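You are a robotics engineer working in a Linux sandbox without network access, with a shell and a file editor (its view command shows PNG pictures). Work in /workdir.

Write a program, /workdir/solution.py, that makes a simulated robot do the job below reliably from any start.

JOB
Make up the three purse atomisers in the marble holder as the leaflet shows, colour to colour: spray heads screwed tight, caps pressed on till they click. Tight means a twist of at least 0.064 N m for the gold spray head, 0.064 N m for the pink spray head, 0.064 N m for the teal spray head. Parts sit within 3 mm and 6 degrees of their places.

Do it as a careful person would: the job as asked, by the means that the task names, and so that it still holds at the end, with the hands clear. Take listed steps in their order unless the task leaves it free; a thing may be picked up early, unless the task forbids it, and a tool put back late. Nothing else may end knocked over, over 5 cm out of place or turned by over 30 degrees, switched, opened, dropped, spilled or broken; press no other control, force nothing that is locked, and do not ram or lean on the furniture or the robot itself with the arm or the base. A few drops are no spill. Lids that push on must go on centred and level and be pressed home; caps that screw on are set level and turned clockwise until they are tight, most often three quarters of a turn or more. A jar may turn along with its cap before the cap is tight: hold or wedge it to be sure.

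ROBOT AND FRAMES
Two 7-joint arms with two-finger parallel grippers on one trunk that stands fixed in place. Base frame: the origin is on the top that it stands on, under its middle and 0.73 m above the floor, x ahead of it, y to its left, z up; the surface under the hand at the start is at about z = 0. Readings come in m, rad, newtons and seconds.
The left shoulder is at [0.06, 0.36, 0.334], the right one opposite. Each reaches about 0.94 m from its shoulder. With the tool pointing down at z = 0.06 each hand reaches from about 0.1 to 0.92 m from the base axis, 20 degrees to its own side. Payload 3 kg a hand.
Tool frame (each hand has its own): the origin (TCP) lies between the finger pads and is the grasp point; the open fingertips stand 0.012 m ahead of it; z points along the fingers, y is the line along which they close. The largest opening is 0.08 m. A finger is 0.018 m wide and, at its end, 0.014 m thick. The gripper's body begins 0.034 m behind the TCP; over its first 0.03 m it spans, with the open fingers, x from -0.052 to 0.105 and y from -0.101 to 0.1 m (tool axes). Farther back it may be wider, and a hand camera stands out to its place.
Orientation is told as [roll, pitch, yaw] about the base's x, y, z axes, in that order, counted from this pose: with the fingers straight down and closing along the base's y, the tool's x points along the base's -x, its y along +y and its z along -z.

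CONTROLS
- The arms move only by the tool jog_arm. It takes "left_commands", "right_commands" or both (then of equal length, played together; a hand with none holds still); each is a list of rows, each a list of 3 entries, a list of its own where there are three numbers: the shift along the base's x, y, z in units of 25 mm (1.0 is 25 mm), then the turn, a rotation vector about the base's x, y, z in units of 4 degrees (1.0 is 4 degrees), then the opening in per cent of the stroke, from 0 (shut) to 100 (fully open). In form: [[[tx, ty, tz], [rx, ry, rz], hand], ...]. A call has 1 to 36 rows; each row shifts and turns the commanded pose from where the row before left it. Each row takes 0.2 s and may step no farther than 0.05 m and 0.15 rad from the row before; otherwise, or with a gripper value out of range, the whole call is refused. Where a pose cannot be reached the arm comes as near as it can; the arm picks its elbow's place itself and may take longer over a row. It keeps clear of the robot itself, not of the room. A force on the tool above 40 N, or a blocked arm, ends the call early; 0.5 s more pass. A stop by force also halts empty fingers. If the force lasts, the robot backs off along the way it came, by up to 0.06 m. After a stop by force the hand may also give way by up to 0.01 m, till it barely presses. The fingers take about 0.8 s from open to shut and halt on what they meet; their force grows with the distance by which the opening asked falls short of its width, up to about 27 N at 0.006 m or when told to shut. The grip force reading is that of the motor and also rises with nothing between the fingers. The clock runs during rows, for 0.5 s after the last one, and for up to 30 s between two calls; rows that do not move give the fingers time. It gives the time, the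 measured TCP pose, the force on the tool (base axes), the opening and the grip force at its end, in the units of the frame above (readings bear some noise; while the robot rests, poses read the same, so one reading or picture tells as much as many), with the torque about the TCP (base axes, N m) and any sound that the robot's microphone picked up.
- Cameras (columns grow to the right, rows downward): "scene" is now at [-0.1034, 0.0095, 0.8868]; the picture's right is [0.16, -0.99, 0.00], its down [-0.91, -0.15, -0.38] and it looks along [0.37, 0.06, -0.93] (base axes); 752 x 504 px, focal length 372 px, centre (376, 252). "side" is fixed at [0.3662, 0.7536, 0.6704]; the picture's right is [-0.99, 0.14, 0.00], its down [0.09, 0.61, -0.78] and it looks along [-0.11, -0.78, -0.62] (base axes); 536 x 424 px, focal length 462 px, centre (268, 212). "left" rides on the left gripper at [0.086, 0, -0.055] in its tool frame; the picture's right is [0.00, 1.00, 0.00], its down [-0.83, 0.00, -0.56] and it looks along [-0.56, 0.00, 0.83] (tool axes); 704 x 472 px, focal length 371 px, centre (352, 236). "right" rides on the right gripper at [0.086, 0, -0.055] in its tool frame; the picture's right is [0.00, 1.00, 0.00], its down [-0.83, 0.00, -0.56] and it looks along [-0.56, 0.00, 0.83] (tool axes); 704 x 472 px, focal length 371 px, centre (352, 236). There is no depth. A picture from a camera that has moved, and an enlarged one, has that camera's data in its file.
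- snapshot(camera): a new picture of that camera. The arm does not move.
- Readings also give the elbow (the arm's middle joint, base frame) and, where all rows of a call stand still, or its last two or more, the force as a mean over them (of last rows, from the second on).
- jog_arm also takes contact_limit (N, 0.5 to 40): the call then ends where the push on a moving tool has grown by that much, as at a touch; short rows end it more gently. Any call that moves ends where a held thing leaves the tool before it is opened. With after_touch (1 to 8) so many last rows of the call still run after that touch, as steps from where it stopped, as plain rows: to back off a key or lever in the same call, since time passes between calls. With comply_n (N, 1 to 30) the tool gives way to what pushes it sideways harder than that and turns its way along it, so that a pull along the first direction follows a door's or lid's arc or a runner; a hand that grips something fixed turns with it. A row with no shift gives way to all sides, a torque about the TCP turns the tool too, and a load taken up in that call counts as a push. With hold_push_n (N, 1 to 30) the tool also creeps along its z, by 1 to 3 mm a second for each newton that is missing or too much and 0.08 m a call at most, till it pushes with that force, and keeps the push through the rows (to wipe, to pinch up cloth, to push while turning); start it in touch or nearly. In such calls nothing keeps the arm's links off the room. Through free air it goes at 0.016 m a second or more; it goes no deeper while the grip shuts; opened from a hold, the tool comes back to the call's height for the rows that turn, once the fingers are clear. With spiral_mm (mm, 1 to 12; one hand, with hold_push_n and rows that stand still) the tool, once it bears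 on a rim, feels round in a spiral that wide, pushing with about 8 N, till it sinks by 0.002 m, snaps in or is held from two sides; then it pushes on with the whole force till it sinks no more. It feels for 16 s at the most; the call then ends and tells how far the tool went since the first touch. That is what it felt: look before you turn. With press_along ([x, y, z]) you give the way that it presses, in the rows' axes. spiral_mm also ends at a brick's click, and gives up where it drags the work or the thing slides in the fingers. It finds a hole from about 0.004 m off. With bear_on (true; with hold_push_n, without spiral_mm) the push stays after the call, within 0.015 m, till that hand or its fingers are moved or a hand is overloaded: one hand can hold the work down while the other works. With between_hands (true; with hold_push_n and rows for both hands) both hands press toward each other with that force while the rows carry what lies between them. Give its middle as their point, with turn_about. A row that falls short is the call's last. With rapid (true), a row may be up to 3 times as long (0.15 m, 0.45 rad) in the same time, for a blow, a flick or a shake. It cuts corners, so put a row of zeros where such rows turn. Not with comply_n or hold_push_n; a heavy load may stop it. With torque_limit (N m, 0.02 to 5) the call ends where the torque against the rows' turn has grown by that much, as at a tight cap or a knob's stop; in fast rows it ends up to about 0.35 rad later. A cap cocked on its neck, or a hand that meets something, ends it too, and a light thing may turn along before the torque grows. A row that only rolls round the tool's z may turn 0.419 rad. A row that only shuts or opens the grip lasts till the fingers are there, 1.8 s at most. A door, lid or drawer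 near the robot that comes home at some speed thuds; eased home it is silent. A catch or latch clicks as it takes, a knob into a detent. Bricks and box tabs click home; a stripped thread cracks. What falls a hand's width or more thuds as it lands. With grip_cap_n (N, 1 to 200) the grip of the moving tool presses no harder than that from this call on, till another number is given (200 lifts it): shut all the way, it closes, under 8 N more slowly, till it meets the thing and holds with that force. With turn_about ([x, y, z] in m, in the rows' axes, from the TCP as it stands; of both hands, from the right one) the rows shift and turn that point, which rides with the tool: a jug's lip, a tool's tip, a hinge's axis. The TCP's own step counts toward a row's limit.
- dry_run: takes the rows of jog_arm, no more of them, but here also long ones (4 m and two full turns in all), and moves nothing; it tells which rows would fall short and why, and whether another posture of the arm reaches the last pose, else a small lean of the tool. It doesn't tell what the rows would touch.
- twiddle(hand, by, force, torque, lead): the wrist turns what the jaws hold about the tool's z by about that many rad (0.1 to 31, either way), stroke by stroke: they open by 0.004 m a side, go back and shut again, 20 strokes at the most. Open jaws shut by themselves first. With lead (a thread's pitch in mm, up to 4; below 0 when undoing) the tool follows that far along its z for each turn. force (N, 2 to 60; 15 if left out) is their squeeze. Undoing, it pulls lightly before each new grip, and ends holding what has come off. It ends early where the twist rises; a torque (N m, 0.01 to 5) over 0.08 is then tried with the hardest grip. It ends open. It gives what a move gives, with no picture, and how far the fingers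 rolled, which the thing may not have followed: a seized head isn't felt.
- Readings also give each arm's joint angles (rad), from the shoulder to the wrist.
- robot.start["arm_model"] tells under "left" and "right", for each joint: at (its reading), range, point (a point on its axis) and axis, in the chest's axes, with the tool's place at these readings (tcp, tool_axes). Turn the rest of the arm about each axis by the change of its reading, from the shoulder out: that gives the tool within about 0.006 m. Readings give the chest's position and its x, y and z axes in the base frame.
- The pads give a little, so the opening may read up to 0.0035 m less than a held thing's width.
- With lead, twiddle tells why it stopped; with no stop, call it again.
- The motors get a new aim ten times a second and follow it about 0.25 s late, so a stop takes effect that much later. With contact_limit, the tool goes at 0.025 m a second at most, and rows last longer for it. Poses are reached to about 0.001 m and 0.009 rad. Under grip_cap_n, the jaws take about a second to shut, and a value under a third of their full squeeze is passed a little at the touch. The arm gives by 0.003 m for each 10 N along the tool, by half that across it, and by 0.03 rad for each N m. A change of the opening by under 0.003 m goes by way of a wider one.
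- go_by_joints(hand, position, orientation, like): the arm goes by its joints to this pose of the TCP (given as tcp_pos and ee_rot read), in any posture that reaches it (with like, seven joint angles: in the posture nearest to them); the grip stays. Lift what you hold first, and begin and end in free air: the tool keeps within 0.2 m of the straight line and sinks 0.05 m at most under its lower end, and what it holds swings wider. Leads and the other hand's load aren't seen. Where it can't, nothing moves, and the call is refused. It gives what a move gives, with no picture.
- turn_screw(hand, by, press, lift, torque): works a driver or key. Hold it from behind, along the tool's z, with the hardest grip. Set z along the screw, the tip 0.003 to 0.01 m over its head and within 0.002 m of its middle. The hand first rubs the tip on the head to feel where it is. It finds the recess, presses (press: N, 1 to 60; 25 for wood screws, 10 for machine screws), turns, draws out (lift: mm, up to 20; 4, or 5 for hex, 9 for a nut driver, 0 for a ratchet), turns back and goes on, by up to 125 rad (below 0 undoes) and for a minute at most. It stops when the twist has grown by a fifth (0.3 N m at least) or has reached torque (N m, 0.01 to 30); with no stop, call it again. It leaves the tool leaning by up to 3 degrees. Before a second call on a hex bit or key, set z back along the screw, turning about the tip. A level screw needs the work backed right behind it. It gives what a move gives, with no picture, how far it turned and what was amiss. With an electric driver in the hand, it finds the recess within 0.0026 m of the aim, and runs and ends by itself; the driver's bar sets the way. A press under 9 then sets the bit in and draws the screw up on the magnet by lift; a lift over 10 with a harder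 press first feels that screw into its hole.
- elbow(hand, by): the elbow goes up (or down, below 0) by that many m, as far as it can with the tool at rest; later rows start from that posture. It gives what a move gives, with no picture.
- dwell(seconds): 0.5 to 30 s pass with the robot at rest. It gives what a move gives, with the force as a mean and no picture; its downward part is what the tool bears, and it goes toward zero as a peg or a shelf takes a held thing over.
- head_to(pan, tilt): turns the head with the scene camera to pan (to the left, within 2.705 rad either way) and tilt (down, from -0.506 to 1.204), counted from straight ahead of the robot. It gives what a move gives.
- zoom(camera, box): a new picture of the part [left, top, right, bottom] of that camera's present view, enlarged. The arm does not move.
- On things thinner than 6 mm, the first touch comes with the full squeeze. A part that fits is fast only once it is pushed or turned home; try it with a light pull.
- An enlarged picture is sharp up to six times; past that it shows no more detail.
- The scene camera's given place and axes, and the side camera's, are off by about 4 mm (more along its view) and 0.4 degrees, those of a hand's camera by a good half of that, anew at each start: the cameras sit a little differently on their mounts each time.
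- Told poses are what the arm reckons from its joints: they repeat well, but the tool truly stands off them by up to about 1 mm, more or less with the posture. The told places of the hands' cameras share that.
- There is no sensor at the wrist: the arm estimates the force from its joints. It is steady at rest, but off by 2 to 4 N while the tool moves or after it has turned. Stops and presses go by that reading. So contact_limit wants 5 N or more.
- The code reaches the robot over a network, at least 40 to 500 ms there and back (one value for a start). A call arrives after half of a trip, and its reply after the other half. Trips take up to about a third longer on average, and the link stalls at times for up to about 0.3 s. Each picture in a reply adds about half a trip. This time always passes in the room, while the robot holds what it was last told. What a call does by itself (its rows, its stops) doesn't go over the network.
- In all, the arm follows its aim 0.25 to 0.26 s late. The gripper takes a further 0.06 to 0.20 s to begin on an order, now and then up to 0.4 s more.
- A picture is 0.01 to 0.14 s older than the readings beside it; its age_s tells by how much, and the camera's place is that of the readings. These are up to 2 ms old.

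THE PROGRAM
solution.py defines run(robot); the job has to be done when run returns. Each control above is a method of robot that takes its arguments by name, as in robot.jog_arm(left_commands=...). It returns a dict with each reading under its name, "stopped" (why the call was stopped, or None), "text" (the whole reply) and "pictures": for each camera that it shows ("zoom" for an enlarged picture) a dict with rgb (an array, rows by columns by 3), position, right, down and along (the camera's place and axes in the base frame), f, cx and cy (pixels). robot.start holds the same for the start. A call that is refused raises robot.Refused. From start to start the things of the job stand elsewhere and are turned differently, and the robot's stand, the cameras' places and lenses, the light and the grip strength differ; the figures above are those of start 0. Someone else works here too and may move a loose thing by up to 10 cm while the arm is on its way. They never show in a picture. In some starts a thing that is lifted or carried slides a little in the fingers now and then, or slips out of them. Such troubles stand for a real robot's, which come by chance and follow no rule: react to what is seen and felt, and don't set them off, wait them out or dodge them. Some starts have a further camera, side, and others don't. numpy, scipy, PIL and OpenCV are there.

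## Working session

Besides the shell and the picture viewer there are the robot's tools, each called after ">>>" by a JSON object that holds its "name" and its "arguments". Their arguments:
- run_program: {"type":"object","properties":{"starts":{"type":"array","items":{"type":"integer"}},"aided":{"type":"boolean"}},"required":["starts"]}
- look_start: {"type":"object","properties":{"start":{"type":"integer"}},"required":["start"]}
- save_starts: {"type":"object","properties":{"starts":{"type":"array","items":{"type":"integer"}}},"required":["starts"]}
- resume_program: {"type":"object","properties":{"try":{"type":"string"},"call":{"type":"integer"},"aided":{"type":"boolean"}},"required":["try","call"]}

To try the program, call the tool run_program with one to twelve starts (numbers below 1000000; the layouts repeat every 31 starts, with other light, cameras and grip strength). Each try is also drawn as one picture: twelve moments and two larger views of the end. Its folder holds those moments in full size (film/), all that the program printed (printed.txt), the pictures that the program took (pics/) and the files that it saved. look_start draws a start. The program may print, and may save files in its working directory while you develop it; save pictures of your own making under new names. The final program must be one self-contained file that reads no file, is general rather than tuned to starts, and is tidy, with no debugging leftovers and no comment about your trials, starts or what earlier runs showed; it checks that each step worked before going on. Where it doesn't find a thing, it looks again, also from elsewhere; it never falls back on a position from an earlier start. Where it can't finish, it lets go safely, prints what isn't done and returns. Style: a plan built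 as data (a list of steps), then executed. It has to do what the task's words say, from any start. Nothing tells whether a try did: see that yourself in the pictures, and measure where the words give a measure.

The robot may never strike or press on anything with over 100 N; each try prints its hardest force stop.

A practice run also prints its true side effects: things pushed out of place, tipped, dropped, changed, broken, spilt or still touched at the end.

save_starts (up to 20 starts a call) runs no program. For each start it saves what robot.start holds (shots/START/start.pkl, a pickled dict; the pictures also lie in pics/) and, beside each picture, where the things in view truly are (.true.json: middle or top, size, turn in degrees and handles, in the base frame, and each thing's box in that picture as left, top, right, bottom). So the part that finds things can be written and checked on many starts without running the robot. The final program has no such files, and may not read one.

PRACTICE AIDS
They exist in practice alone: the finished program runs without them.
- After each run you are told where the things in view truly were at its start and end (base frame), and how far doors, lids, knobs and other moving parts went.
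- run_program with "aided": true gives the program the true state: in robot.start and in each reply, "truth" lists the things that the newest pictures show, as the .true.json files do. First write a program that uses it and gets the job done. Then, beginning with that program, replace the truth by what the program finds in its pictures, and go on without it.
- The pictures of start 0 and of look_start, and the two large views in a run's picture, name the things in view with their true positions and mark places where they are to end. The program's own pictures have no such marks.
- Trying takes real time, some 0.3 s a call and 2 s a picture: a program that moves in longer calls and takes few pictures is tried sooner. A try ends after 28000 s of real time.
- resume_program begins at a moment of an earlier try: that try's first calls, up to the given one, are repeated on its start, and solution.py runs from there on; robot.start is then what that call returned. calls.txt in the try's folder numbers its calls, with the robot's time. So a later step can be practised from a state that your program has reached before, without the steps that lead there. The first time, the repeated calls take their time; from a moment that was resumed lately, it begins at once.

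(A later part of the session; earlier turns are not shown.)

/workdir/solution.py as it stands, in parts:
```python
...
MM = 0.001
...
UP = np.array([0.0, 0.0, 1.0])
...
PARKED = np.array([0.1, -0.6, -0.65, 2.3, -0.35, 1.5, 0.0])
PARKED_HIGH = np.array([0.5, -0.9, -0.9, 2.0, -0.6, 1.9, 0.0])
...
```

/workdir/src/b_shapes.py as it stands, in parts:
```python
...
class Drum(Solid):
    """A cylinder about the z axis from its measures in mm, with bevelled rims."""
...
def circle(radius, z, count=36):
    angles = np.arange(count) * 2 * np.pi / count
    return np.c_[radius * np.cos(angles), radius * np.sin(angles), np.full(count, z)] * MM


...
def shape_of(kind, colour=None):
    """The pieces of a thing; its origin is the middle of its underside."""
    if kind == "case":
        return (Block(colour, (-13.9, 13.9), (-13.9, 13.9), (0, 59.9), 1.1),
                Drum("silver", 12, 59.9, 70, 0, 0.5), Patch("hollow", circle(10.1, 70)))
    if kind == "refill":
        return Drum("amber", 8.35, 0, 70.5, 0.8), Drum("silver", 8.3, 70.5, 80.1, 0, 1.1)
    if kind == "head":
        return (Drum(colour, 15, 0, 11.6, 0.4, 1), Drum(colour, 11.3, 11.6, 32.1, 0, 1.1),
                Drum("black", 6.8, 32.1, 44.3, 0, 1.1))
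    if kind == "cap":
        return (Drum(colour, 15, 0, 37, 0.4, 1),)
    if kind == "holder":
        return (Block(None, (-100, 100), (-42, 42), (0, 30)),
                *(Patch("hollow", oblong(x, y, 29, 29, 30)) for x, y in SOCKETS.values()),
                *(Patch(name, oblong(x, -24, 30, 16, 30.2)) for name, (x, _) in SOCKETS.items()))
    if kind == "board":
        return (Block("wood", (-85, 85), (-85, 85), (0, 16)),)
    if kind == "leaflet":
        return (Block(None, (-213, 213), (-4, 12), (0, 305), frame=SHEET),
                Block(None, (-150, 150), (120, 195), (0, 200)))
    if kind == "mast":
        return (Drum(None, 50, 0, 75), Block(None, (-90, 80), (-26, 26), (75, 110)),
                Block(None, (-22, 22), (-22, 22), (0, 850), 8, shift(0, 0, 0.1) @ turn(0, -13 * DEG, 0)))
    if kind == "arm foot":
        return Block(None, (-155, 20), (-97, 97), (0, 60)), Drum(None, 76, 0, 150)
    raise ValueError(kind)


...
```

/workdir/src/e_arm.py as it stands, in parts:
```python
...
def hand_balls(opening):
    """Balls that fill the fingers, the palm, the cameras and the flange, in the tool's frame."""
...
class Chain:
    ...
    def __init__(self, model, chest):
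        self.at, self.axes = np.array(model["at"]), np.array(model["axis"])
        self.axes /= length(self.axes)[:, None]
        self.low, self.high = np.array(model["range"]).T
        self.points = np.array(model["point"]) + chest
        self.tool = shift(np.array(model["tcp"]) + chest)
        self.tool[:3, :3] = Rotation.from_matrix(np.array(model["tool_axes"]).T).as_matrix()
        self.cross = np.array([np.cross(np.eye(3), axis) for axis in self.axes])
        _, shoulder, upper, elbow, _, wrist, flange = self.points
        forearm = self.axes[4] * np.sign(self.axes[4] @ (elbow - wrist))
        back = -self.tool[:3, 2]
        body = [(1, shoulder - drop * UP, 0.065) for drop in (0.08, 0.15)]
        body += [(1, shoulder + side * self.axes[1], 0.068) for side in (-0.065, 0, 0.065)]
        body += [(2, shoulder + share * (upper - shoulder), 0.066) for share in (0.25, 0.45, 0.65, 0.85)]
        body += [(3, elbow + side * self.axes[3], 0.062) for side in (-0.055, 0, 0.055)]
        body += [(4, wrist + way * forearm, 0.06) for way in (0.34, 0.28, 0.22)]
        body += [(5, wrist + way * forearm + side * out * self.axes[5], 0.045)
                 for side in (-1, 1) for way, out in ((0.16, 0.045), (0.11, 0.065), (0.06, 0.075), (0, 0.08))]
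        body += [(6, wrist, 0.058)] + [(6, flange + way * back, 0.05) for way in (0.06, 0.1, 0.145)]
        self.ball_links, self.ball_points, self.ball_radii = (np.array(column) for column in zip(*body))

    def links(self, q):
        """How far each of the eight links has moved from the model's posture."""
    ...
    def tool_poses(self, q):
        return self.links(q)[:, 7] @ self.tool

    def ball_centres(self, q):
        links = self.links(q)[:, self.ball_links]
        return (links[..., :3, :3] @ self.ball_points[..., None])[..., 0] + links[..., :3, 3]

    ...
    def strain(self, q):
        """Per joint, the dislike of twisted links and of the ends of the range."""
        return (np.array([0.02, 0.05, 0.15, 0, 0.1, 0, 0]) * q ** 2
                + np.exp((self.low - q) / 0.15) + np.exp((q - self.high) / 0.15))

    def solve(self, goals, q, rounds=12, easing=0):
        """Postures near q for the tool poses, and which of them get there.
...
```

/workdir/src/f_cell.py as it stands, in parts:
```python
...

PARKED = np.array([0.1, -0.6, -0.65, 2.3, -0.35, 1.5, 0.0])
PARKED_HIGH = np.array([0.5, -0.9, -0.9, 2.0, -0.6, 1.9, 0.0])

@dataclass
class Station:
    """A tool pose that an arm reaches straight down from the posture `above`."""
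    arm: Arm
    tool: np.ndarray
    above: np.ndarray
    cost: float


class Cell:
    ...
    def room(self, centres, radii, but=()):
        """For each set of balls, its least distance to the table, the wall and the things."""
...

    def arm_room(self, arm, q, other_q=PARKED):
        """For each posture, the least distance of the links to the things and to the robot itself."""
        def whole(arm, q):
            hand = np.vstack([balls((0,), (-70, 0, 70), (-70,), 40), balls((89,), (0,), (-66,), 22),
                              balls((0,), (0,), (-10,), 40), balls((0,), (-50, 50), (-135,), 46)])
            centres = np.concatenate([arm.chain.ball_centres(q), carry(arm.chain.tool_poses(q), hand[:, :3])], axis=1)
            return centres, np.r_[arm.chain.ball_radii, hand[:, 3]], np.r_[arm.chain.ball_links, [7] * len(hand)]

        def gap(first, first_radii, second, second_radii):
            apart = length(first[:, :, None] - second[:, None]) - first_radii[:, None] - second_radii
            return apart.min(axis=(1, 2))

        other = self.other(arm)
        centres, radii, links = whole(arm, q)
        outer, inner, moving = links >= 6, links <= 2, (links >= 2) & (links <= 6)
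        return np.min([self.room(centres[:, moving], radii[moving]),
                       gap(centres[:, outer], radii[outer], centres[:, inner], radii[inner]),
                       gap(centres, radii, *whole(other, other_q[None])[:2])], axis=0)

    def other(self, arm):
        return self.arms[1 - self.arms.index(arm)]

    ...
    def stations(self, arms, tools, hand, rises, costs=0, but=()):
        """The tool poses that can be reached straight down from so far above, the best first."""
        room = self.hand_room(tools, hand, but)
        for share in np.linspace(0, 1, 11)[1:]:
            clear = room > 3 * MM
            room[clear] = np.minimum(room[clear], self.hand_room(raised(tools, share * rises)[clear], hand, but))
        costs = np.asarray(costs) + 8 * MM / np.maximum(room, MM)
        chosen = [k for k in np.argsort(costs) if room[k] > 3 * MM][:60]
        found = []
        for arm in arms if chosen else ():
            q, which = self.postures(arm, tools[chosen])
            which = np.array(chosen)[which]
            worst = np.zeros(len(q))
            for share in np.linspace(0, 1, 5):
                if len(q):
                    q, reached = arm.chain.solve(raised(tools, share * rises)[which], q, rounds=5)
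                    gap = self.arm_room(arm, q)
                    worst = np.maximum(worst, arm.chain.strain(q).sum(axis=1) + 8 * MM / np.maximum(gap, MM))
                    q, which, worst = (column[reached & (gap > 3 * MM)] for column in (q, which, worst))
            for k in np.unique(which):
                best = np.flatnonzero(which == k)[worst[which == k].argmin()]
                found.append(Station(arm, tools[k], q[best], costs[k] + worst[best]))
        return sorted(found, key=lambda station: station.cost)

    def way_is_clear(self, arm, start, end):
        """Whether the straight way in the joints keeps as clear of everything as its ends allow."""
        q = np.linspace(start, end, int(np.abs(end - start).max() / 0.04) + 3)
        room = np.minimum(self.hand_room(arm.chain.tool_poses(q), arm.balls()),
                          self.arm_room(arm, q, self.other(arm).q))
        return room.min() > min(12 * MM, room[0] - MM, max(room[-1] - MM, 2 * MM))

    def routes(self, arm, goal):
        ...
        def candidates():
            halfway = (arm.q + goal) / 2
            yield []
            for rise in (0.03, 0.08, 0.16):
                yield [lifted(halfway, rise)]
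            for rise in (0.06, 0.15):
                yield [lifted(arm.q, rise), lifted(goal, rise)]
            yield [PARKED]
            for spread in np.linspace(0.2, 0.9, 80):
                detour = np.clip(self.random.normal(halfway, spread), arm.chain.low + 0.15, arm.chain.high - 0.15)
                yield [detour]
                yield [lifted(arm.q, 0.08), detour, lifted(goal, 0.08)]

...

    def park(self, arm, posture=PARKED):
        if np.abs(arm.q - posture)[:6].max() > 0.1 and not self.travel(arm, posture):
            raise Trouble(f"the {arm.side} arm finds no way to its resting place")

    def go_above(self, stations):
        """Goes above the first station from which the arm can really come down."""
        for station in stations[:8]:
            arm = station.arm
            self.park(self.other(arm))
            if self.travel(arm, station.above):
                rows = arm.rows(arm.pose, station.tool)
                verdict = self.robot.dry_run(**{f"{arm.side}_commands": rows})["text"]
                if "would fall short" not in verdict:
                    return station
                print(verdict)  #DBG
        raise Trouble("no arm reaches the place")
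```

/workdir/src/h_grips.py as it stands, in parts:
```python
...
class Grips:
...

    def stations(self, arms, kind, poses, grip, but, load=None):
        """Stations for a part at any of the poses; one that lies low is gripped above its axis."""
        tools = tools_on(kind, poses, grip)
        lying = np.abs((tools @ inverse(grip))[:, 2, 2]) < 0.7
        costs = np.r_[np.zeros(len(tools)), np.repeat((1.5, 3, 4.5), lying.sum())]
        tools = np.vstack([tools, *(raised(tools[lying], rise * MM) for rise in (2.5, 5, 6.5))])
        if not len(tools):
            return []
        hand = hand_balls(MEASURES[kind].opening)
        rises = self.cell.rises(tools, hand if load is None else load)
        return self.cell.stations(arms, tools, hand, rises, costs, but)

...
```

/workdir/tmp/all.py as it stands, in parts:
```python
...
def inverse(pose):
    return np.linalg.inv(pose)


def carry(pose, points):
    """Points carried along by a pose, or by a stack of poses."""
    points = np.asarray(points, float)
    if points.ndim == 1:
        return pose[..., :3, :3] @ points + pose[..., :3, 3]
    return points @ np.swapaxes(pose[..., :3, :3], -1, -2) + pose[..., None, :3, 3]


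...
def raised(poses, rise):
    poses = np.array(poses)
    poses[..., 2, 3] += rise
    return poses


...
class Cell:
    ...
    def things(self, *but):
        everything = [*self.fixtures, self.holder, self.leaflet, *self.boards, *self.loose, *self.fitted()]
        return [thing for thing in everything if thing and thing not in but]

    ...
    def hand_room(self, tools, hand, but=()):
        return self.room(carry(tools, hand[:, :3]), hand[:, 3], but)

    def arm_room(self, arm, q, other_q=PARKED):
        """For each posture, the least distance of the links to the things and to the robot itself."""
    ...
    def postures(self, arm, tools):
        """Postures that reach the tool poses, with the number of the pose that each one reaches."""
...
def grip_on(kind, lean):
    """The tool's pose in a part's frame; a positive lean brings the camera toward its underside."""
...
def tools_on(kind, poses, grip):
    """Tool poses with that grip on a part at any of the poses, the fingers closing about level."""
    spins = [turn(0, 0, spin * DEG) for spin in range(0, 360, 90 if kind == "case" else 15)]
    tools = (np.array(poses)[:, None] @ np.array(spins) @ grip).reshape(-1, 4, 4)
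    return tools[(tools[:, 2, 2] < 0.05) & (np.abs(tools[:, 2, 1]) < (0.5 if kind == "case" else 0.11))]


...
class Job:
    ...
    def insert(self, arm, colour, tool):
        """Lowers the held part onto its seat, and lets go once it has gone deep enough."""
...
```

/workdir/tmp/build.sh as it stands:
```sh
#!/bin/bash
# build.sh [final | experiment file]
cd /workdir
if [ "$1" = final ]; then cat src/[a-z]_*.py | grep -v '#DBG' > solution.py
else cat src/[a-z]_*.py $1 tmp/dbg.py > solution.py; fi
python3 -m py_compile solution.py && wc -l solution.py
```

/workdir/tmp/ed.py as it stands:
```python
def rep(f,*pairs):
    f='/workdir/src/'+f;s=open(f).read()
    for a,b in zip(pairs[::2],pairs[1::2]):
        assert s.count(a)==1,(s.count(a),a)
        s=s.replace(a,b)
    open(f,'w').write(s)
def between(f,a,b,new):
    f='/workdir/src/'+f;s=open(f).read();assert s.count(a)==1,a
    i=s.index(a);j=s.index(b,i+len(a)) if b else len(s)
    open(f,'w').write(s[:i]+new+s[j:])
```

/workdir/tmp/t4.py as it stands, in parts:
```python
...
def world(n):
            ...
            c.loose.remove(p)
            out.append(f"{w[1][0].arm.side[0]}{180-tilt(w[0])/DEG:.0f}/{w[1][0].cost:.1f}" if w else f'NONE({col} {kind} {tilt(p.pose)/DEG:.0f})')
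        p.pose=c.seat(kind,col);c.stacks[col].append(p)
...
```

View /workdir/runs/009_start33/film.png

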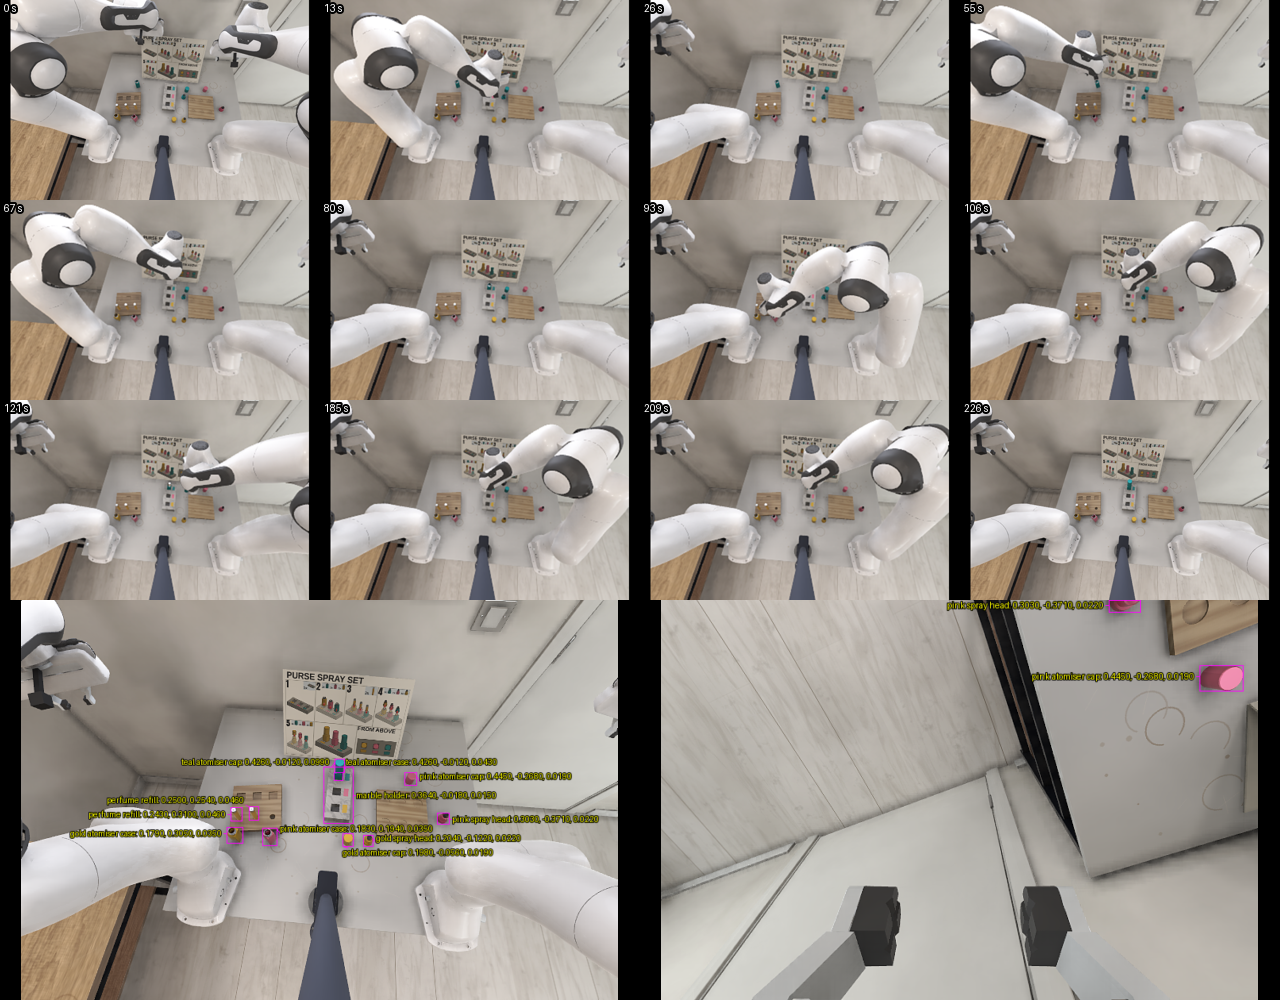

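```bash
cd /workdir/tmp; cat > t5.py <<'E'
from t4 import *
job=world(2);c=job.cell
for a in c.arms:
  print(a.chain.axes[0],a.chain.low,a.chain.high)
  for q in (PARKED,PARKED_HIGH):
    T=a.chain.tool_poses(q[None])[0];print(T[:3,3],T[:3,2],carry(a.chain.links(q[None])[0,3],a.chain.points[3]))
for n,kind,col in((1,'case','pink'),(2,'case','gold'),(3,'case','gold'),(14,'cap','gold'),(19,'case','pink'),(22,'case','gold')):
    job=world(n);c=job.cell;p=[p for p in c.loose if (p.kind,p.colour)==(kind,col)][0];print(n,p.middle)
    tools=tools_on(kind,[p.pose],grip_on(kind,0));hand=hand_balls(.04)
    if kind=='cap':tools=tools[::3]
    print(' room',c.hand_room(tools,hand,[p])*1000)
    for a in c.arms:
        q,w=c.postures(a,tools)
        if len(q):
            r=c.arm_room(a,q);print('  ',a.side,[(int(k),round(r[w==k].max()*1000)) for k in np.unique(w)])
E
python3 t5.py
```

```text
[ 0.  0. -1.] [-2.862 -1.728 -2.862  0.105 -2.862 -0.576 -3.648] [2.862 1.728 2.862 3.037 2.862 3.124 2.077]
[0.348 0.614 0.407] [-0.132 -0.061 -0.989] [-0.059  0.422  0.632]
[0.294 0.682 0.488] [-0.116 -0.111 -0.987] [-0.098  0.52   0.571]
[0. 0. 1.] [-2.862 -1.728 -2.862  0.105 -2.862 -0.576 -3.648] [2.862 1.728 2.862 3.037 2.862 3.124 2.077]
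[ 0.348 -0.614  0.407] [-0.132  0.061 -0.989] [-0.059 -0.422  0.632]
[ 0.294 -0.683  0.488] [-0.116  0.111 -0.987] [-0.098 -0.52   0.571]
1 [0.153 0.236 0.035]
 room [-23.478 -20.135   1.95  -20.135]
   right [(0, 4), (1, -3), (2, 3), (3, -3)]
2 [0.179 0.305 0.035]
 room [-43.871   1.161 -43.871 -46.894]
   right [(0, -27), (1, 3), (2, -27), (3, -13)]
3 [0.137 0.228 0.035]
 room [-12.464 -13.495 -12.464   1.95 ]
   right [(0, -4), (1, -4), (2, -4), (3, -4)]
14 [ 0.449 -0.027  0.019]
 room [ 3.915 -1.959 10.808 -7.112  3.915 19.5   17.892 -7.112]
   left [(0, 30), (1, 30), (2, 30), (3, 30), (4, 30), (5, 30), (6, 30), (7, 30)]
   right [(0, 30), (1, 30), (2, 30), (3, 30), (4, 30), (5, 30), (6, 30), (7, 30)]
19 [0.223 0.386 0.035]
 room [-17.757 -13.947  22.861 -13.947]
   right [(0, -27), (1, -25), (2, -23), (3, -11)]
22 [0.23  0.386 0.035]
 room [13.583 21.005 13.583 13.785]
   left [(1, 30)]
   right [(0, -20), (1, -21), (2, -39), (3, -21)]
```

```bash
cd /workdir && python3 - <<'E'
import sys; sys.path.insert(0,'tmp')
from ed import *
rep('b_shapes.py','''        return Drum("amber", 8.35, 0, 70.5, 0.8), Drum("silver", 8.3, 70.5, 80.1, 0, 1.1)
''','''        return Drum("amber", 8.35, 0, 70.5, 0.8), Drum("silver", 8.3, 70.5, 80.1, 0, 1.1), Drum(None, 2, 80.1, 84)
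''')
between('h_grips.py','    def stations(self','        if not len(tools):','''    def stations(self, arms, kind, poses, grip, but, load=None):
        """Stations for a part at any of the poses.  Near the table the grip may be a little higher."""
        tools = tools_on(kind, poses, grip)
        middles = carry(tools @ inverse(grip), 0.02 * UP)
        low = middles[:, 2] < (0.024 if kind in ("case", "cap") else 0.018)
        costs = np.r_[np.zeros(len(tools)), np.repeat((1.5, 3, 4.5), low.sum())]
        tools = np.vstack([tools, *(raised(tools[low], rise * MM) for rise in (2.5, 5, 6.5))])
''')
E
cd tmp; cat > plot.py <<'E'
from t4 import *
def top(job,extra=(),hands=(),S=1100):
    im=np.full((int(.85*S),int(1.05*S),3),255,np.uint8)
    px=lambda p:np.c_[(.55-p[:,1])*S,(.72-p[:,0])*S].astype(np.int32)
    C={'gold':(0,180,230),'pink':(150,100,255),'teal':(140,140,0),None:(150,150,150),'amber':(0,120,200),'wood':(150,200,230),'silver':(200,200,200),'black':(0,0,0),'hollow':(50,50,50)}
    for t in [*job.cell.things(),*extra]:
        for s in t.shape: cv2.polylines(im,[cv2.convexHull(px(carry(t.pose,s.corners)))],True,C[s.paint],2 if s.paint else 1)
    for T,b in hands:
        for p,r in zip(px(carry(T,b[:,:3])),b[:,3]): cv2.circle(im,tuple(map(int,p)),int(r*S),(255,0,0),1)
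    return im
if __name__=='__main__':
    cv2.imwrite('a.png',np.vstack([np.hstack([top(world(n),S=600) for n in r]) for r in ((2,14),(1,3))]))
E
python3 plot.py; python3 t4.py 1 2 3 14
```

```text
1 r0/0.6 r20/4.3 r0/0.7 r20/0.7 r0/0.7 r0/0.6 r0/0.8s48s48 l0/1.0s48s48 l0/0.8s48s48 l20/1.6 NONE(pink cap 90) r20/1.6 7
2 NONE(gold case 0) r0/0.7 r0/0.6 r0/1.0 r0/0.6 r0/0.6 l0/0.8s48s48 l0/0.9s48s48 l0/1.1s48s48 l0/0.8 l0/0.8 l0/0.7 9
3 NONE(gold case 0) r0/0.8 r0/0.6 r20/0.7 r0/0.7 r0/0.6 r0/1.2s48s48 l20/0.8s48s48 l0/0.8s48s48 r0/0.9 l0/1.1 l0/0.8 7
14 r0/0.7 r0/0.6 r0/0.6 r0/0.6 r0/0.6 r0/0.6 l20/0.8s48s48 l0/0.8s48s48 l0/0.9s48s48 r0/4.0 l0/0.8 l0/0.9 8
```

View /workdir/tmp/a.png

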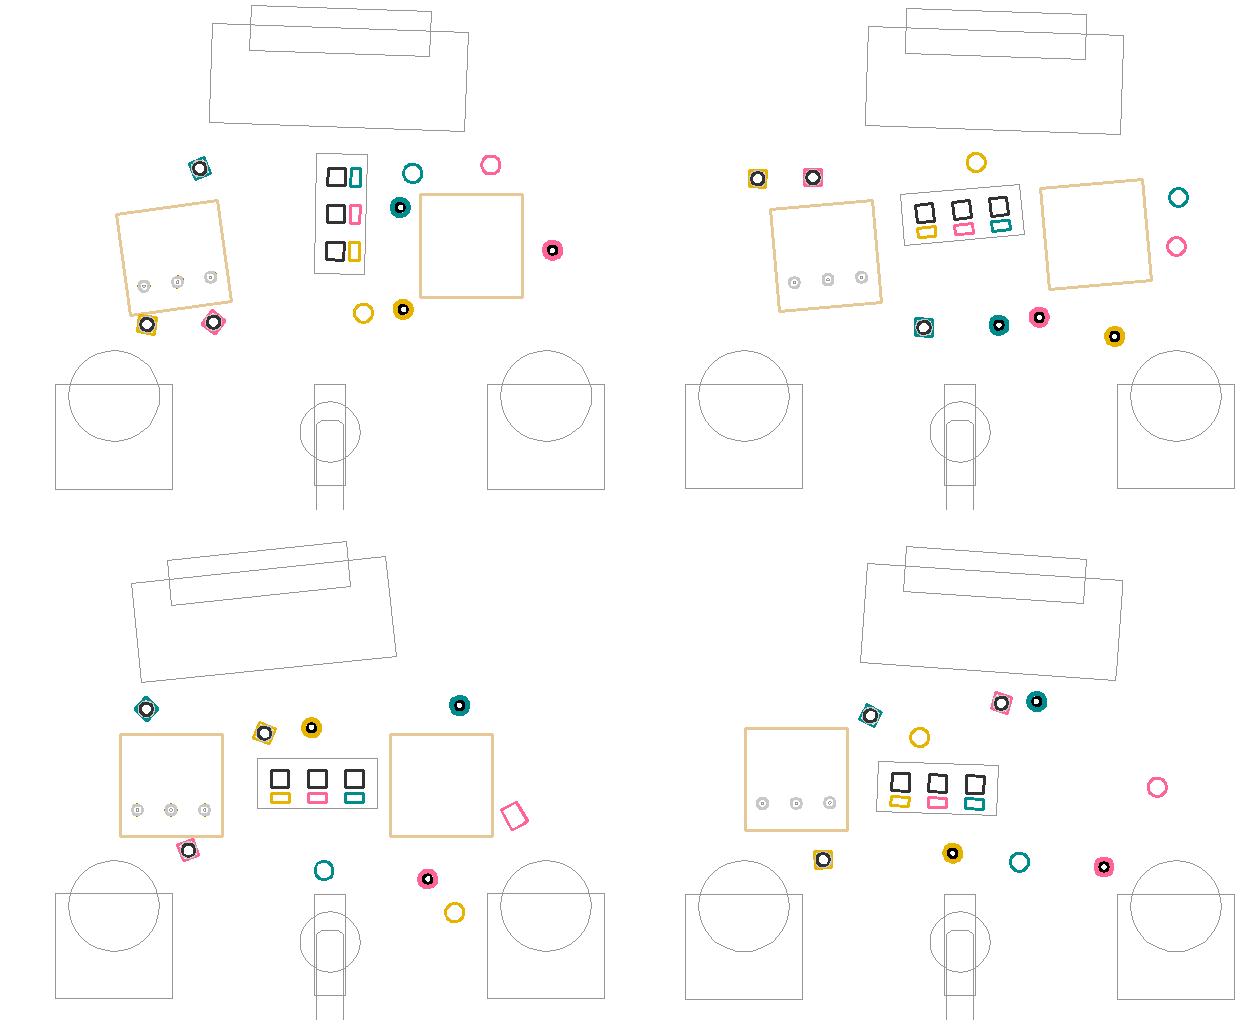

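```bash
cd /workdir/tmp; cat > t6.py <<'E'
from t4 import *
from scipy.optimize import least_squares
job=world(2);c=job.cell;a=c.arms[0]
T0=a.chain.tool_poses(PARKED[None])[0]
for q1 in (-0.4,0.6,1.1):
    def f(x):
        q=np.r_[q1,x,0];T=a.chain.tool_poses(q[None])[0]
        return np.r_[(T[:3,3]-T0[:3,3])*10,T[:2,2]-T0[:2,2],0.05*(x-PARKED[1:6])]
    x=least_squares(f,PARKED[1:6]).x;q=np.r_[q1,x,0].round(2)
    print(q,a.chain.tool_poses(q[None])[0][:3,3],carry(a.chain.links(q[None])[0,3],a.chain.points[3]))
E
python3 t6.py
```

```text
[-0.4  -0.48 -0.26  2.31 -0.14  1.44  0.  ] [0.347 0.615 0.41 ] [-0.018  0.35   0.651]
[ 0.6  -0.95 -0.93  2.26 -0.65  1.72  0.  ] [0.346 0.614 0.405] [-0.091  0.543  0.558]
[ 1.1  -1.55 -0.88  2.18 -0.99  2.22  0.  ] [0.347 0.614 0.406] [-0.026  0.669  0.393]
```

```bash
cd /workdir && python3 - <<'E'
import sys; sys.path.insert(0,'tmp')
from ed import *
between('f_cell.py','PARKED = np','\n\n@dataclass','''# Resting postures with the hand beside the table; they differ in how the shoulder is turned.
PARKED = np.array([[0.1, -0.6, -0.65, 2.3, -0.35, 1.5, 0], [0.6, -0.8, -0.9, 2.2, -0.55, 1.6, 0],
                   [1.1, -0.8, -1.1, 2.1, -0.6, 1.6, 0], [-0.4, -0.5, -0.25, 2.3, -0.15, 1.45, 0]])
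''')
rep('f_cell.py','''    """A tool pose that an arm reaches straight down from the posture `above`."""
    arm: Arm
    tool: np.ndarray
    above: np.ndarray
''','''    """A tool pose that an arm reaches straight down from a posture above it."""
    arm: Arm
    tool: np.ndarray
    above: np.ndarray
    parked: np.ndarray      # the other arm's posture meanwhile
''','yield [PARKED]','yield [PARKED[0]]','posture=PARKED)','posture=PARKED[0])','self.park(self.other(arm))','self.park(self.other(arm), station.parked)',
'self.arm_room(arm, q, self.other(arm).q))','self.arm_room(arm, q, self.other(arm).q[None])[:, 0])')
between('f_cell.py','    def arm_room(','        def whole','''    def arm_room(self, arm, q, others):
        """The links' least distance to things and robot, per posture and posture of the other arm."""
''')
between('f_cell.py','        other = self.other(arm)\n','\n    def other','''        centres, radii, links = whole(arm, q)
        other_centres = whole(self.other(arm), others)[0]
        outer, inner, moving = links >= 6, links <= 2, (links >= 2) & (links <= 6)
        own = np.minimum(self.room(centres[:, moving], radii[moving]),
                         gap(centres[:, outer], radii[outer], centres[:, inner], radii[inner]))
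        return np.column_stack([np.minimum(own, gap(centres, radii, other[None], radii)) for other in other_centres])
''')
between('f_cell.py','            worst = np.zeros(len(q))','        return sorted(found','''            worst = np.zeros((len(q), len(PARKED)))
            for share in np.linspace(0, 1, 5) if len(q) else ():
                q, reached = arm.chain.solve(raised(tools, share * rises)[which], q, rounds=5)
                gap = self.arm_room(arm, q, PARKED)
                cost = arm.chain.strain(q).sum(axis=1)[:, None] + 12 * MM / np.maximum(gap, MM)
                worst = np.maximum(worst, np.where(reached[:, None] & (gap > 3 * MM), cost, np.inf))
            worst[:, 1:] += 0.15
            for k in np.unique(which[np.isfinite(worst.min(axis=1))]):
                options = np.where(which[:, None] == k, worst, np.inf)
                best, parked = np.unravel_index(options.argmin(), options.shape)
                found.append(Station(arm, tools[k], q[best], PARKED[parked], costs[k] + options.min()))
''')
rep('e_arm.py','shoulder - drop * UP, 0.065)','shoulder - drop * UP, 0.062)','0.068) for side in (-0.065, 0, 0.065)','0.062) for side in (-0.075, -0.025, 0.025, 0.075)')
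rep('g_survey.py','PARKED_HIGH','PARKED[1]')
E
cd tmp; sed -i 's|/{w\[1\]\[0\].cost:.1f}"|/{w[1][0].cost:.1f}"+("" if w[1][0].parked[0]==.1 else f"p{w[1][0].parked[0]}")|' t4.py;  (python3 t4.py 1 2 3 5 9 13 > a.txt &  python3 t4.py 15 18 19 22 25 28 > b.txt; wait); cat a.txt b.txt; python3 -c "
from t4 import *
a=world(2).cell.arms[0];print(a.chain.tool_poses(PARKED)[:,:3,3],a.chain.ball_centres(PARKED)[:,:,1].max(1))"
```

```text
1 r0/0.8 r0/4.4p0.6 r0/0.8 r0/1.2p0.6 r0/0.9p0.6 r0/0.7 r0/0.9s48s48 l0/1.2s48s48 l0/1.0s48s48 l0/1.6p1.1 NONE(pink cap 90) r20/1.7 11
2 r20/1.7p1.1 r0/0.8 r0/0.7 r0/0.9p0.6 r0/0.7 r0/0.7 l0/1.0s48s48 l0/1.0s48s48 l0/1.2s48s48 l0/0.9 l0/0.9 l0/0.9 15
3 r0/5.2p1.1 r0/0.9 r0/0.7 r0/1.1p0.6 r0/0.9p0.6 r0/0.7 r0/1.3s48s48 l0/2.0p1.1s48s48 l0/0.9s48s48 r0/1.0 l0/1.0p0.6 l0/0.9 12
5 r0/3.1p0.6 r0/0.7 r0/0.8 r0/0.7 r0/0.7 r0/0.7 l20/1.1s48s48 l0/0.9s48s48 l0/1.0s48s48 r20/1.1 l0/0.9 r0/1.0 13
9 r20/0.9 l0/0.7 r0/1.9p1.1 r0/0.7 r0/0.7 r0/0.7 r0/2.8s48s48 r0/1.0s48s48 l20/1.0s48s48 l0/0.9 l0/1.0 l47/2.0 13
13 r20/1.5p0.6 r0/0.9 r0/0.8 r0/0.7 r0/0.7 r0/0.7 l0/1.0s48s48 l0/0.9s48s48 l0/1.3p0.6s48s48 r0/0.8 l0/0.9 l0/0.9 15
15 r0/0.8 r0/1.7p0.6 r0/0.7 r0/0.7 r0/0.7 r0/0.7 r0/1.6s48s48 r0/1.0s48s48 l0/1.0s48s48 l0/0.9 l0/1.1p1.1 l0/1.2 13
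18 r0/1.0 r0/2.3p0.6 r0/0.8 r0/0.7 r0/0.7 r0/0.7 l0/1.0s48s48 r0/0.9s48s48 r0/0.9s48s48 l0/0.9 l0/1.1p0.6 l0/0.9 14
19 r0/0.7 l40/1.4 r0/0.7 r0/1.4p0.6 r0/0.8 r0/0.7 NONE(gold head 101)s48s48 r0/1.2s48s48 l0/1.9s48s48 l0/1.2 l0/2.5p1.1 l0/1.5p0.6 11
22 l47/1.6 l0/0.8 NONE(teal case 68) r0/1.2p0.6 r0/0.9p0.6 r0/0.7 l0/1.0s48s48 r0/2.5s48s48 l0/1.1p0.6s48s48 r0/1.3 r0/1.2 l0/1.0 12
25 r0/0.7 l0/0.7 r0/1.2p0.6 r0/0.7 r0/0.7 r0/0.7 r0/1.3s48s48 l0/0.9s48s48 l0/1.1s48s48 l0/0.9 l0/0.9 l0/1.0p0.6 14
28 r0/0.8 r0/0.8 r0/0.7 r0/2.4p0.6 r0/0.9p0.6 r0/0.7 r0/1.0s24s24 r0/1.3s47s47 r0/1.0s48s48 l0/1.5p1.1 l0/1.1p0.6 l0/0.9 12
[[0.348 0.614 0.407]
 [0.392 0.597 0.427]
 [0.485 0.505 0.403]
 [0.346 0.613 0.422]] [0.668 0.68  0.626 0.641]
```

```bash
cd /workdir && tmp/build.sh
```

```text
1645 solution.py
```

>>> {"name": "run_program", "arguments": {"starts": [2,3,6,9], "aided": true}}

```text
start 2: the program crashed; ended at 42 s after 29 calls; force stops 0; side effects: none; picture: runs/011_start2/film.png
truly, at the start (base frame, m): marble holder middle [0.363, -0.018, 0.015], turned -1.0 degrees; gold atomiser case middle [0.179, 0.305, 0.035], turned 81.0 degrees; perfume refill middle [0.243, 0.31, 0.046], turned -82.0 degrees; pink atomiser case middle [0.183, 0.194, 0.035], turned -128.0 degrees; perfume refill middle [0.25, 0.254, 0.046], turned -82.0 degrees; teal atomiser case middle [0.439, 0.217, 0.035], turned 113.0 degrees; perfume refill middle [0.258, 0.199, 0.046], turned -82.0 degrees; gold spray head middle [0.204, -0.122, 0.022], turned -4.0 degrees; gold atomiser cap middle [0.198, -0.056, 0.019], turned 173.0 degrees; pink spray head middle [0.303, -0.371, 0.022], turned 110.0 degrees; pink atomiser cap middle [0.445, -0.268, 0.019], turned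 85.0 degrees; teal spray head middle [0.374, -0.117, 0.022], turned 115.0 degrees; teal atomiser cap middle [0.431, -0.138, 0.019], turned -150.0 degrees; purse spray leaflet middle [0.606, -0.015, 0.133], turned -92.0 degrees; cap board middle [0.31, -0.235, 0.006], turned -90.0 degrees; refill board middle [0.29, 0.26, 0.008], turned -82.0 degrees
truly, at the end (base frame, m): marble holder middle [0.363, -0.018, 0.015], turned -1.0 degrees; gold atomiser case middle [0.179, 0.305, 0.035], turned 81.0 degrees; perfume refill middle [0.243, 0.31, 0.046], turned -82.0 degrees; pink atomiser case middle [0.183, 0.194, 0.035], turned -128.0 degrees; perfume refill middle [0.25, 0.254, 0.046], turned -82.0 degrees; teal atomiser case middle [0.439, 0.217, 0.035], turned 113.0 degrees; perfume refill middle [0.258, 0.199, 0.046], turned -82.0 degrees; gold spray head middle [0.204, -0.122, 0.022], turned -4.0 degrees; gold atomiser cap middle [0.198, -0.056, 0.019], turned 173.0 degrees; pink spray head middle [0.303, -0.371, 0.022], turned 110.0 degrees; pink atomiser cap middle [0.445, -0.268, 0.019], turned 85.0 degrees; teal spray head middle [0.374, -0.117, 0.022], turned 115.0 degrees; teal atomiser cap middle [0.431, -0.138, 0.019], turned -150.0 degrees
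real 63 cpu 5

Traceback (most recent call last):
  File "solution.py", line 1642, in run
    _run(Spy(robot))
    ~~~~^^^^^^^^^^^^
  File "solution.py", line 1581, in run
    reason = "an earlier step failed" if failed & {None, step.colour} else job.attempt(step)
                                                                           ~~~~~~~~~~~^^^^^^
  File "solution.py", line 1543, in attempt
    return step.action(self, *step.arguments)
           ~~~~~~~~~~~^^^^^^^^^^^^^^^^^^^^^^^
  File "solution.py", line 1531, in look_over_table
    self.survey.renew()
    ~~~~~~~~~~~~~~~~~^^
  File "solution.py", line 1159, in renew
    self.add_parts(self.view, maps)
    ~~~~~~~~~~~~~~^^^^^^^^^^^^^^^^^
  File "solution.py", line 1148, in add_parts
    cell.loose += find_parts(view, maps, self.missing(), [labels, drawings, *cell.fitted(), *cell.loose],
                  ~~~~~~~~~~^^^^^^^^^^^^^^^^^^^^^^^^^^^^^^^^^^^^^^^^^^^^^^^^^^^^^^^^^^^^^^^^^^^^^^^^^^^^^
  File "solution.py", line 612, in find_parts
    part, merit = explain_blob(view, maps, middles[largest], reach, kinds, supports)
                  ~~~~~~~~~~~~^^^^^^^^^^^^^^^^^^^^^^^^^^^^^^^^^^^^^^^^^^^^^^^^^^^^^^
  File "solution.py", line 583, in explain_blob
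    _, most, _, where = cv2.minMaxLoc(evidence(view, maps, part, reach)[0])
                                      ~~~~~~~~^^^^^^^^^^^^^^^^^^^^^^^^^
  File "solution.py", line 544, in evidence
    window = cv2.getRectSubPix(maps[paint], tuple(map(int, size + 2 * reach)), tuple(origin + (size - 1) / 2))
                               ~~~~^^^^^^^
KeyError: None

start 3: the program crashed; ended at 42 s after 26 calls; force stops 0; side effects: none; picture: runs/011_start3/film.png
truly, at the start (base frame, m): marble holder middle [0.256, 0.037, 0.015], turned -92.0 degrees; gold atomiser case middle [0.137, 0.228, 0.035], turned -178.0 degrees; perfume refill middle [0.231, 0.329, 0.046], turned -90.0 degrees; pink atomiser case middle [0.398, -0.069, 0.035], turned 73.0 degrees; perfume refill middle [0.231, 0.273, 0.046], turned -90.0 degrees; teal atomiser case middle [0.377, 0.149, 0.035], turned 62.0 degrees; perfume refill middle [0.232, 0.217, 0.046], turned -90.0 degrees; gold spray head middle [0.148, 0.012, 0.022], turned 60.0 degrees; gold atomiser cap middle [0.341, 0.067, 0.019], turned -75.0 degrees; pink spray head middle [0.125, -0.24, 0.022], turned 174.0 degrees; pink atomiser cap middle [0.258, -0.329, 0.019], turned 74.0 degrees; teal spray head middle [0.401, -0.128, 0.022], turned 106.0 degrees; teal atomiser cap middle [0.133, -0.099, 0.019], turned 87.0 degrees; purse spray leaflet middle [0.549, -0.054, 0.133], turned -94.0 degrees; refill board middle [0.271, 0.273, 0.008], turned -90.0 degrees
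truly, at the end (base frame, m): marble holder middle [0.256, 0.037, 0.015], turned -92.0 degrees; gold atomiser case middle [0.137, 0.228, 0.035], turned -178.0 degrees; perfume refill middle [0.231, 0.329, 0.046], turned -90.0 degrees; pink atomiser case middle [0.398, -0.069, 0.035], turned 73.0 degrees; perfume refill middle [0.231, 0.273, 0.046], turned -90.0 degrees; teal atomiser case middle [0.377, 0.149, 0.035], turned 62.0 degrees; perfume refill middle [0.232, 0.217, 0.046], turned -90.0 degrees; gold spray head middle [0.148, 0.012, 0.022], turned 60.0 degrees; gold atomiser cap middle [0.341, 0.067, 0.019], turned -75.0 degrees; pink spray head middle [0.125, -0.24, 0.022], turned 174.0 degrees; pink atomiser cap middle [0.258, -0.329, 0.019], turned 74.0 degrees; teal spray head middle [0.401, -0.128, 0.022], turned 106.0 degrees; teal atomiser cap middle [0.133, -0.099, 0.019], turned 87.0 degrees
real 61 cpu 4

Traceback (most recent call last):
  File "solution.py", line 1642, in run
    _run(Spy(robot))
    ~~~~^^^^^^^^^^^^
  File "solution.py", line 1581, in run
    reason = "an earlier step failed" if failed & {None, step.colour} else job.attempt(step)
                                                                           ~~~~~~~~~~~^^^^^^
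  File "solution.py", line 1543, in attempt
    return step.action(self, *step.arguments)
           ~~~~~~~~~~~^^^^^^^^^^^^^^^^^^^^^^^
  File "solution.py", line 1531, in look_over_table
    self.survey.renew()
    ~~~~~~~~~~~~~~~~~^^
  File "solution.py", line 1159, in renew
    self.add_parts(self.view, maps)
    ~~~~~~~~~~~~~~^^^^^^^^^^^^^^^^^
  File "solution.py", line 1148, in add_parts
    cell.loose += find_parts(view, maps, self.missing(), [labels, drawings, *cell.fitted(), *cell.loose],
                  ~~~~~~~~~~^^^^^^^^^^^^^^^^^^^^^^^^^^^^^^^^^^^^^^^^^^^^^^^^^^^^^^^^^^^^^^^^^^^^^^^^^^^^^
  File "solution.py", line 612, in find_parts
    part, merit = explain_blob(view, maps, middles[largest], reach, kinds, supports)
                  ~~~~~~~~~~~~^^^^^^^^^^^^^^^^^^^^^^^^^^^^^^^^^^^^^^^^^^^^^^^^^^^^^^
  File "solution.py", line 583, in explain_blob
    _, most, _, where = cv2.minMaxLoc(evidence(view, maps, part, reach)[0])
                                      ~~~~~~~~^^^^^^^^^^^^^^^^^^^^^^^^^
  File "solution.py", line 544, in evidence
    window = cv2.getRectSubPix(maps[paint], tuple(map(int, size + 2 * reach)), tuple(origin + (size - 1) / 2))
                               ~~~~^^^^^^^
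KeyError: None

start 6: the program crashed; ended at 42 s after 26 calls; force stops 0; side effects: none; picture: runs/011_start6/film.png
truly, at the start (base frame, m): marble holder middle [0.343, -0.005, 0.015], turned -96.0 degrees; gold atomiser case middle [0.428, 0.311, 0.035], turned -151.0 degrees; perfume refill middle [0.244, 0.257, 0.046], turned -87.0 degrees; pink atomiser case middle [0.429, -0.043, 0.035], turned 100.0 degrees; perfume refill middle [0.247, 0.202, 0.046], turned -87.0 degrees; teal atomiser case middle [0.45, 0.181, 0.035], turned -23.0 degrees; perfume refill middle [0.25, 0.146, 0.046], turned -87.0 degrees; gold spray head middle [0.142, -0.246, 0.022], turned 101.0 degrees; gold atomiser cap middle [0.188, -0.048, 0.019], turned -117.0 degrees; pink spray head middle [0.238, 0.078, 0.022], turned -4.0 degrees; pink atomiser cap middle [0.458, -0.263, 0.019], turned 16.0 degrees; teal spray head middle [0.182, -0.151, 0.022], turned 77.0 degrees; teal atomiser cap middle [0.388, -0.397, 0.019], turned -84.0 degrees; purse spray leaflet middle [0.605, -0.064, 0.133], turned -90.0 degrees; refill board middle [0.287, 0.204, 0.008], turned -87.0 degrees; cap board middle [0.31, -0.235, 0.006], turned -90.0 degrees
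truly, at the end (base frame, m): marble holder middle [0.343, -0.005, 0.015], turned -96.0 degrees; gold atomiser case middle [0.428, 0.311, 0.035], turned -151.0 degrees; perfume refill middle [0.244, 0.257, 0.046], turned -87.0 degrees; pink atomiser case middle [0.429, -0.043, 0.035], turned 100.0 degrees; perfume refill middle [0.247, 0.202, 0.046], turned -87.0 degrees; teal atomiser case middle [0.45, 0.181, 0.035], turned -23.0 degrees; perfume refill middle [0.25, 0.146, 0.046], turned -87.0 degrees; gold spray head middle [0.142, -0.246, 0.022], turned 101.0 degrees; gold atomiser cap middle [0.188, -0.048, 0.019], turned -117.0 degrees; pink spray head middle [0.238, 0.078, 0.022], turned -4.0 degrees; pink atomiser cap middle [0.458, -0.263, 0.019], turned 16.0 degrees; teal spray head middle [0.182, -0.151, 0.022], turned 77.0 degrees; teal atomiser cap middle [0.388, -0.397, 0.019], turned -84.0 degrees
real 60 cpu 4

Traceback (most recent call last):
  File "solution.py", line 1642, in run
    _run(Spy(robot))
    ~~~~^^^^^^^^^^^^
  File "solution.py", line 1581, in run
    reason = "an earlier step failed" if failed & {None, step.colour} else job.attempt(step)
                                                                           ~~~~~~~~~~~^^^^^^
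  File "solution.py", line 1543, in attempt
    return step.action(self, *step.arguments)
           ~~~~~~~~~~~^^^^^^^^^^^^^^^^^^^^^^^
  File "solution.py", line 1531, in look_over_table
    self.survey.renew()
    ~~~~~~~~~~~~~~~~~^^
  File "solution.py", line 1159, in renew
    self.add_parts(self.view, maps)
    ~~~~~~~~~~~~~~^^^^^^^^^^^^^^^^^
  File "solution.py", line 1148, in add_parts
    cell.loose += find_parts(view, maps, self.missing(), [labels, drawings, *cell.fitted(), *cell.loose],
                  ~~~~~~~~~~^^^^^^^^^^^^^^^^^^^^^^^^^^^^^^^^^^^^^^^^^^^^^^^^^^^^^^^^^^^^^^^^^^^^^^^^^^^^^
  File "solution.py", line 612, in find_parts
    part, merit = explain_blob(view, maps, middles[largest], reach, kinds, supports)
                  ~~~~~~~~~~~~^^^^^^^^^^^^^^^^^^^^^^^^^^^^^^^^^^^^^^^^^^^^^^^^^^^^^^
  File "solution.py", line 583, in explain_blob
    _, most, _, where = cv2.minMaxLoc(evidence(view, maps, part, reach)[0])
                                      ~~~~~~~~^^^^^^^^^^^^^^^^^^^^^^^^^
  File "solution.py", line 544, in evidence
    window = cv2.getRectSubPix(maps[paint], tuple(map(int, size + 2 * reach)), tuple(origin + (size - 1) / 2))
                               ~~~~^^^^^^^
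KeyError: None

start 9: the program crashed; ended at 43 s after 29 calls; force stops 0; side effects: none; picture: runs/011_start9/film.png
truly, at the start (base frame, m): marble holder middle [0.364, -0.013, 0.015], turned -94.0 degrees; gold atomiser case middle [0.132, 0.001, 0.035], turned -52.0 degrees; perfume refill middle [0.243, 0.262, 0.046], turned -84.0 degrees; pink atomiser case middle [0.183, -0.107, 0.035], turned 79.0 degrees; perfume refill middle [0.248, 0.206, 0.046], turned -84.0 degrees; teal atomiser case middle [0.148, 0.234, 0.035], turned 179.0 degrees; perfume refill middle [0.253, 0.15, 0.046], turned -84.0 degrees; gold spray head middle [0.305, -0.414, 0.022], turned -59.0 degrees; gold atomiser cap middle [0.368, -0.349, 0.019], turned 20.0 degrees; pink spray head middle [0.247, 0.035, 0.022], turned 47.0 degrees; pink atomiser cap middle [0.274, -0.106, 0.019], turned -41.0 degrees; teal spray head middle [0.226, -0.384, 0.022], turned 52.0 degrees; teal atomiser cap middle [0.515, -0.225, 0.015], turned -149.0 degrees; purse spray leaflet middle [0.56, 0.035, 0.133], turned -88.0 degrees; cap board middle [0.259, -0.235, 0.006], turned -90.0 degrees
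truly, at the end (base frame, m): marble holder middle [0.364, -0.013, 0.015], turned -94.0 degrees; gold atomiser case middle [0.132, 0.001, 0.035], turned -52.0 degrees; perfume refill middle [0.243, 0.262, 0.046], turned -84.0 degrees; pink atomiser case middle [0.183, -0.107, 0.035], turned 79.0 degrees; perfume refill middle [0.248, 0.206, 0.046], turned -84.0 degrees; teal atomiser case middle [0.148, 0.234, 0.035], turned 179.0 degrees; perfume refill middle [0.253, 0.15, 0.046], turned -84.0 degrees; gold spray head middle [0.305, -0.414, 0.022], turned -59.0 degrees; gold atomiser cap middle [0.368, -0.349, 0.019], turned 20.0 degrees; pink spray head middle [0.247, 0.035, 0.022], turned 47.0 degrees; pink atomiser cap middle [0.274, -0.106, 0.019], turned -41.0 degrees; teal spray head middle [0.226, -0.384, 0.022], turned 52.0 degrees; teal atomiser cap middle [0.515, -0.225, 0.015], turned -149.0 degrees
real 63 cpu 5

Traceback (most recent call last):
  File "solution.py", line 1642, in run
    _run(Spy(robot))
    ~~~~^^^^^^^^^^^^
  File "solution.py", line 1581, in run
    reason = "an earlier step failed" if failed & {None, step.colour} else job.attempt(step)
                                                                           ~~~~~~~~~~~^^^^^^
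  File "solution.py", line 1543, in attempt
    return step.action(self, *step.arguments)
           ~~~~~~~~~~~^^^^^^^^^^^^^^^^^^^^^^^
  File "solution.py", line 1531, in look_over_table
    self.survey.renew()
    ~~~~~~~~~~~~~~~~~^^
  File "solution.py", line 1159, in renew
    self.add_parts(self.view, maps)
    ~~~~~~~~~~~~~~^^^^^^^^^^^^^^^^^
  File "solution.py", line 1148, in add_parts
    cell.loose += find_parts(view, maps, self.missing(), [labels, drawings, *cell.fitted(), *cell.loose],
                  ~~~~~~~~~~^^^^^^^^^^^^^^^^^^^^^^^^^^^^^^^^^^^^^^^^^^^^^^^^^^^^^^^^^^^^^^^^^^^^^^^^^^^^^
  File "solution.py", line 612, in find_parts
    part, merit = explain_blob(view, maps, middles[largest], reach, kinds, supports)
                  ~~~~~~~~~~~~^^^^^^^^^^^^^^^^^^^^^^^^^^^^^^^^^^^^^^^^^^^^^^^^^^^^^^
  File "solution.py", line 583, in explain_blob
    _, most, _, where = cv2.minMaxLoc(evidence(view, maps, part, reach)[0])
                                      ~~~~~~~~^^^^^^^^^^^^^^^^^^^^^^^^^
  File "solution.py", line 544, in evidence
    window = cv2.getRectSubPix(maps[paint], tuple(map(int, size + 2 * reach)), tuple(origin + (size - 1) / 2))
                               ~~~~^^^^^^^
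KeyError: None
```

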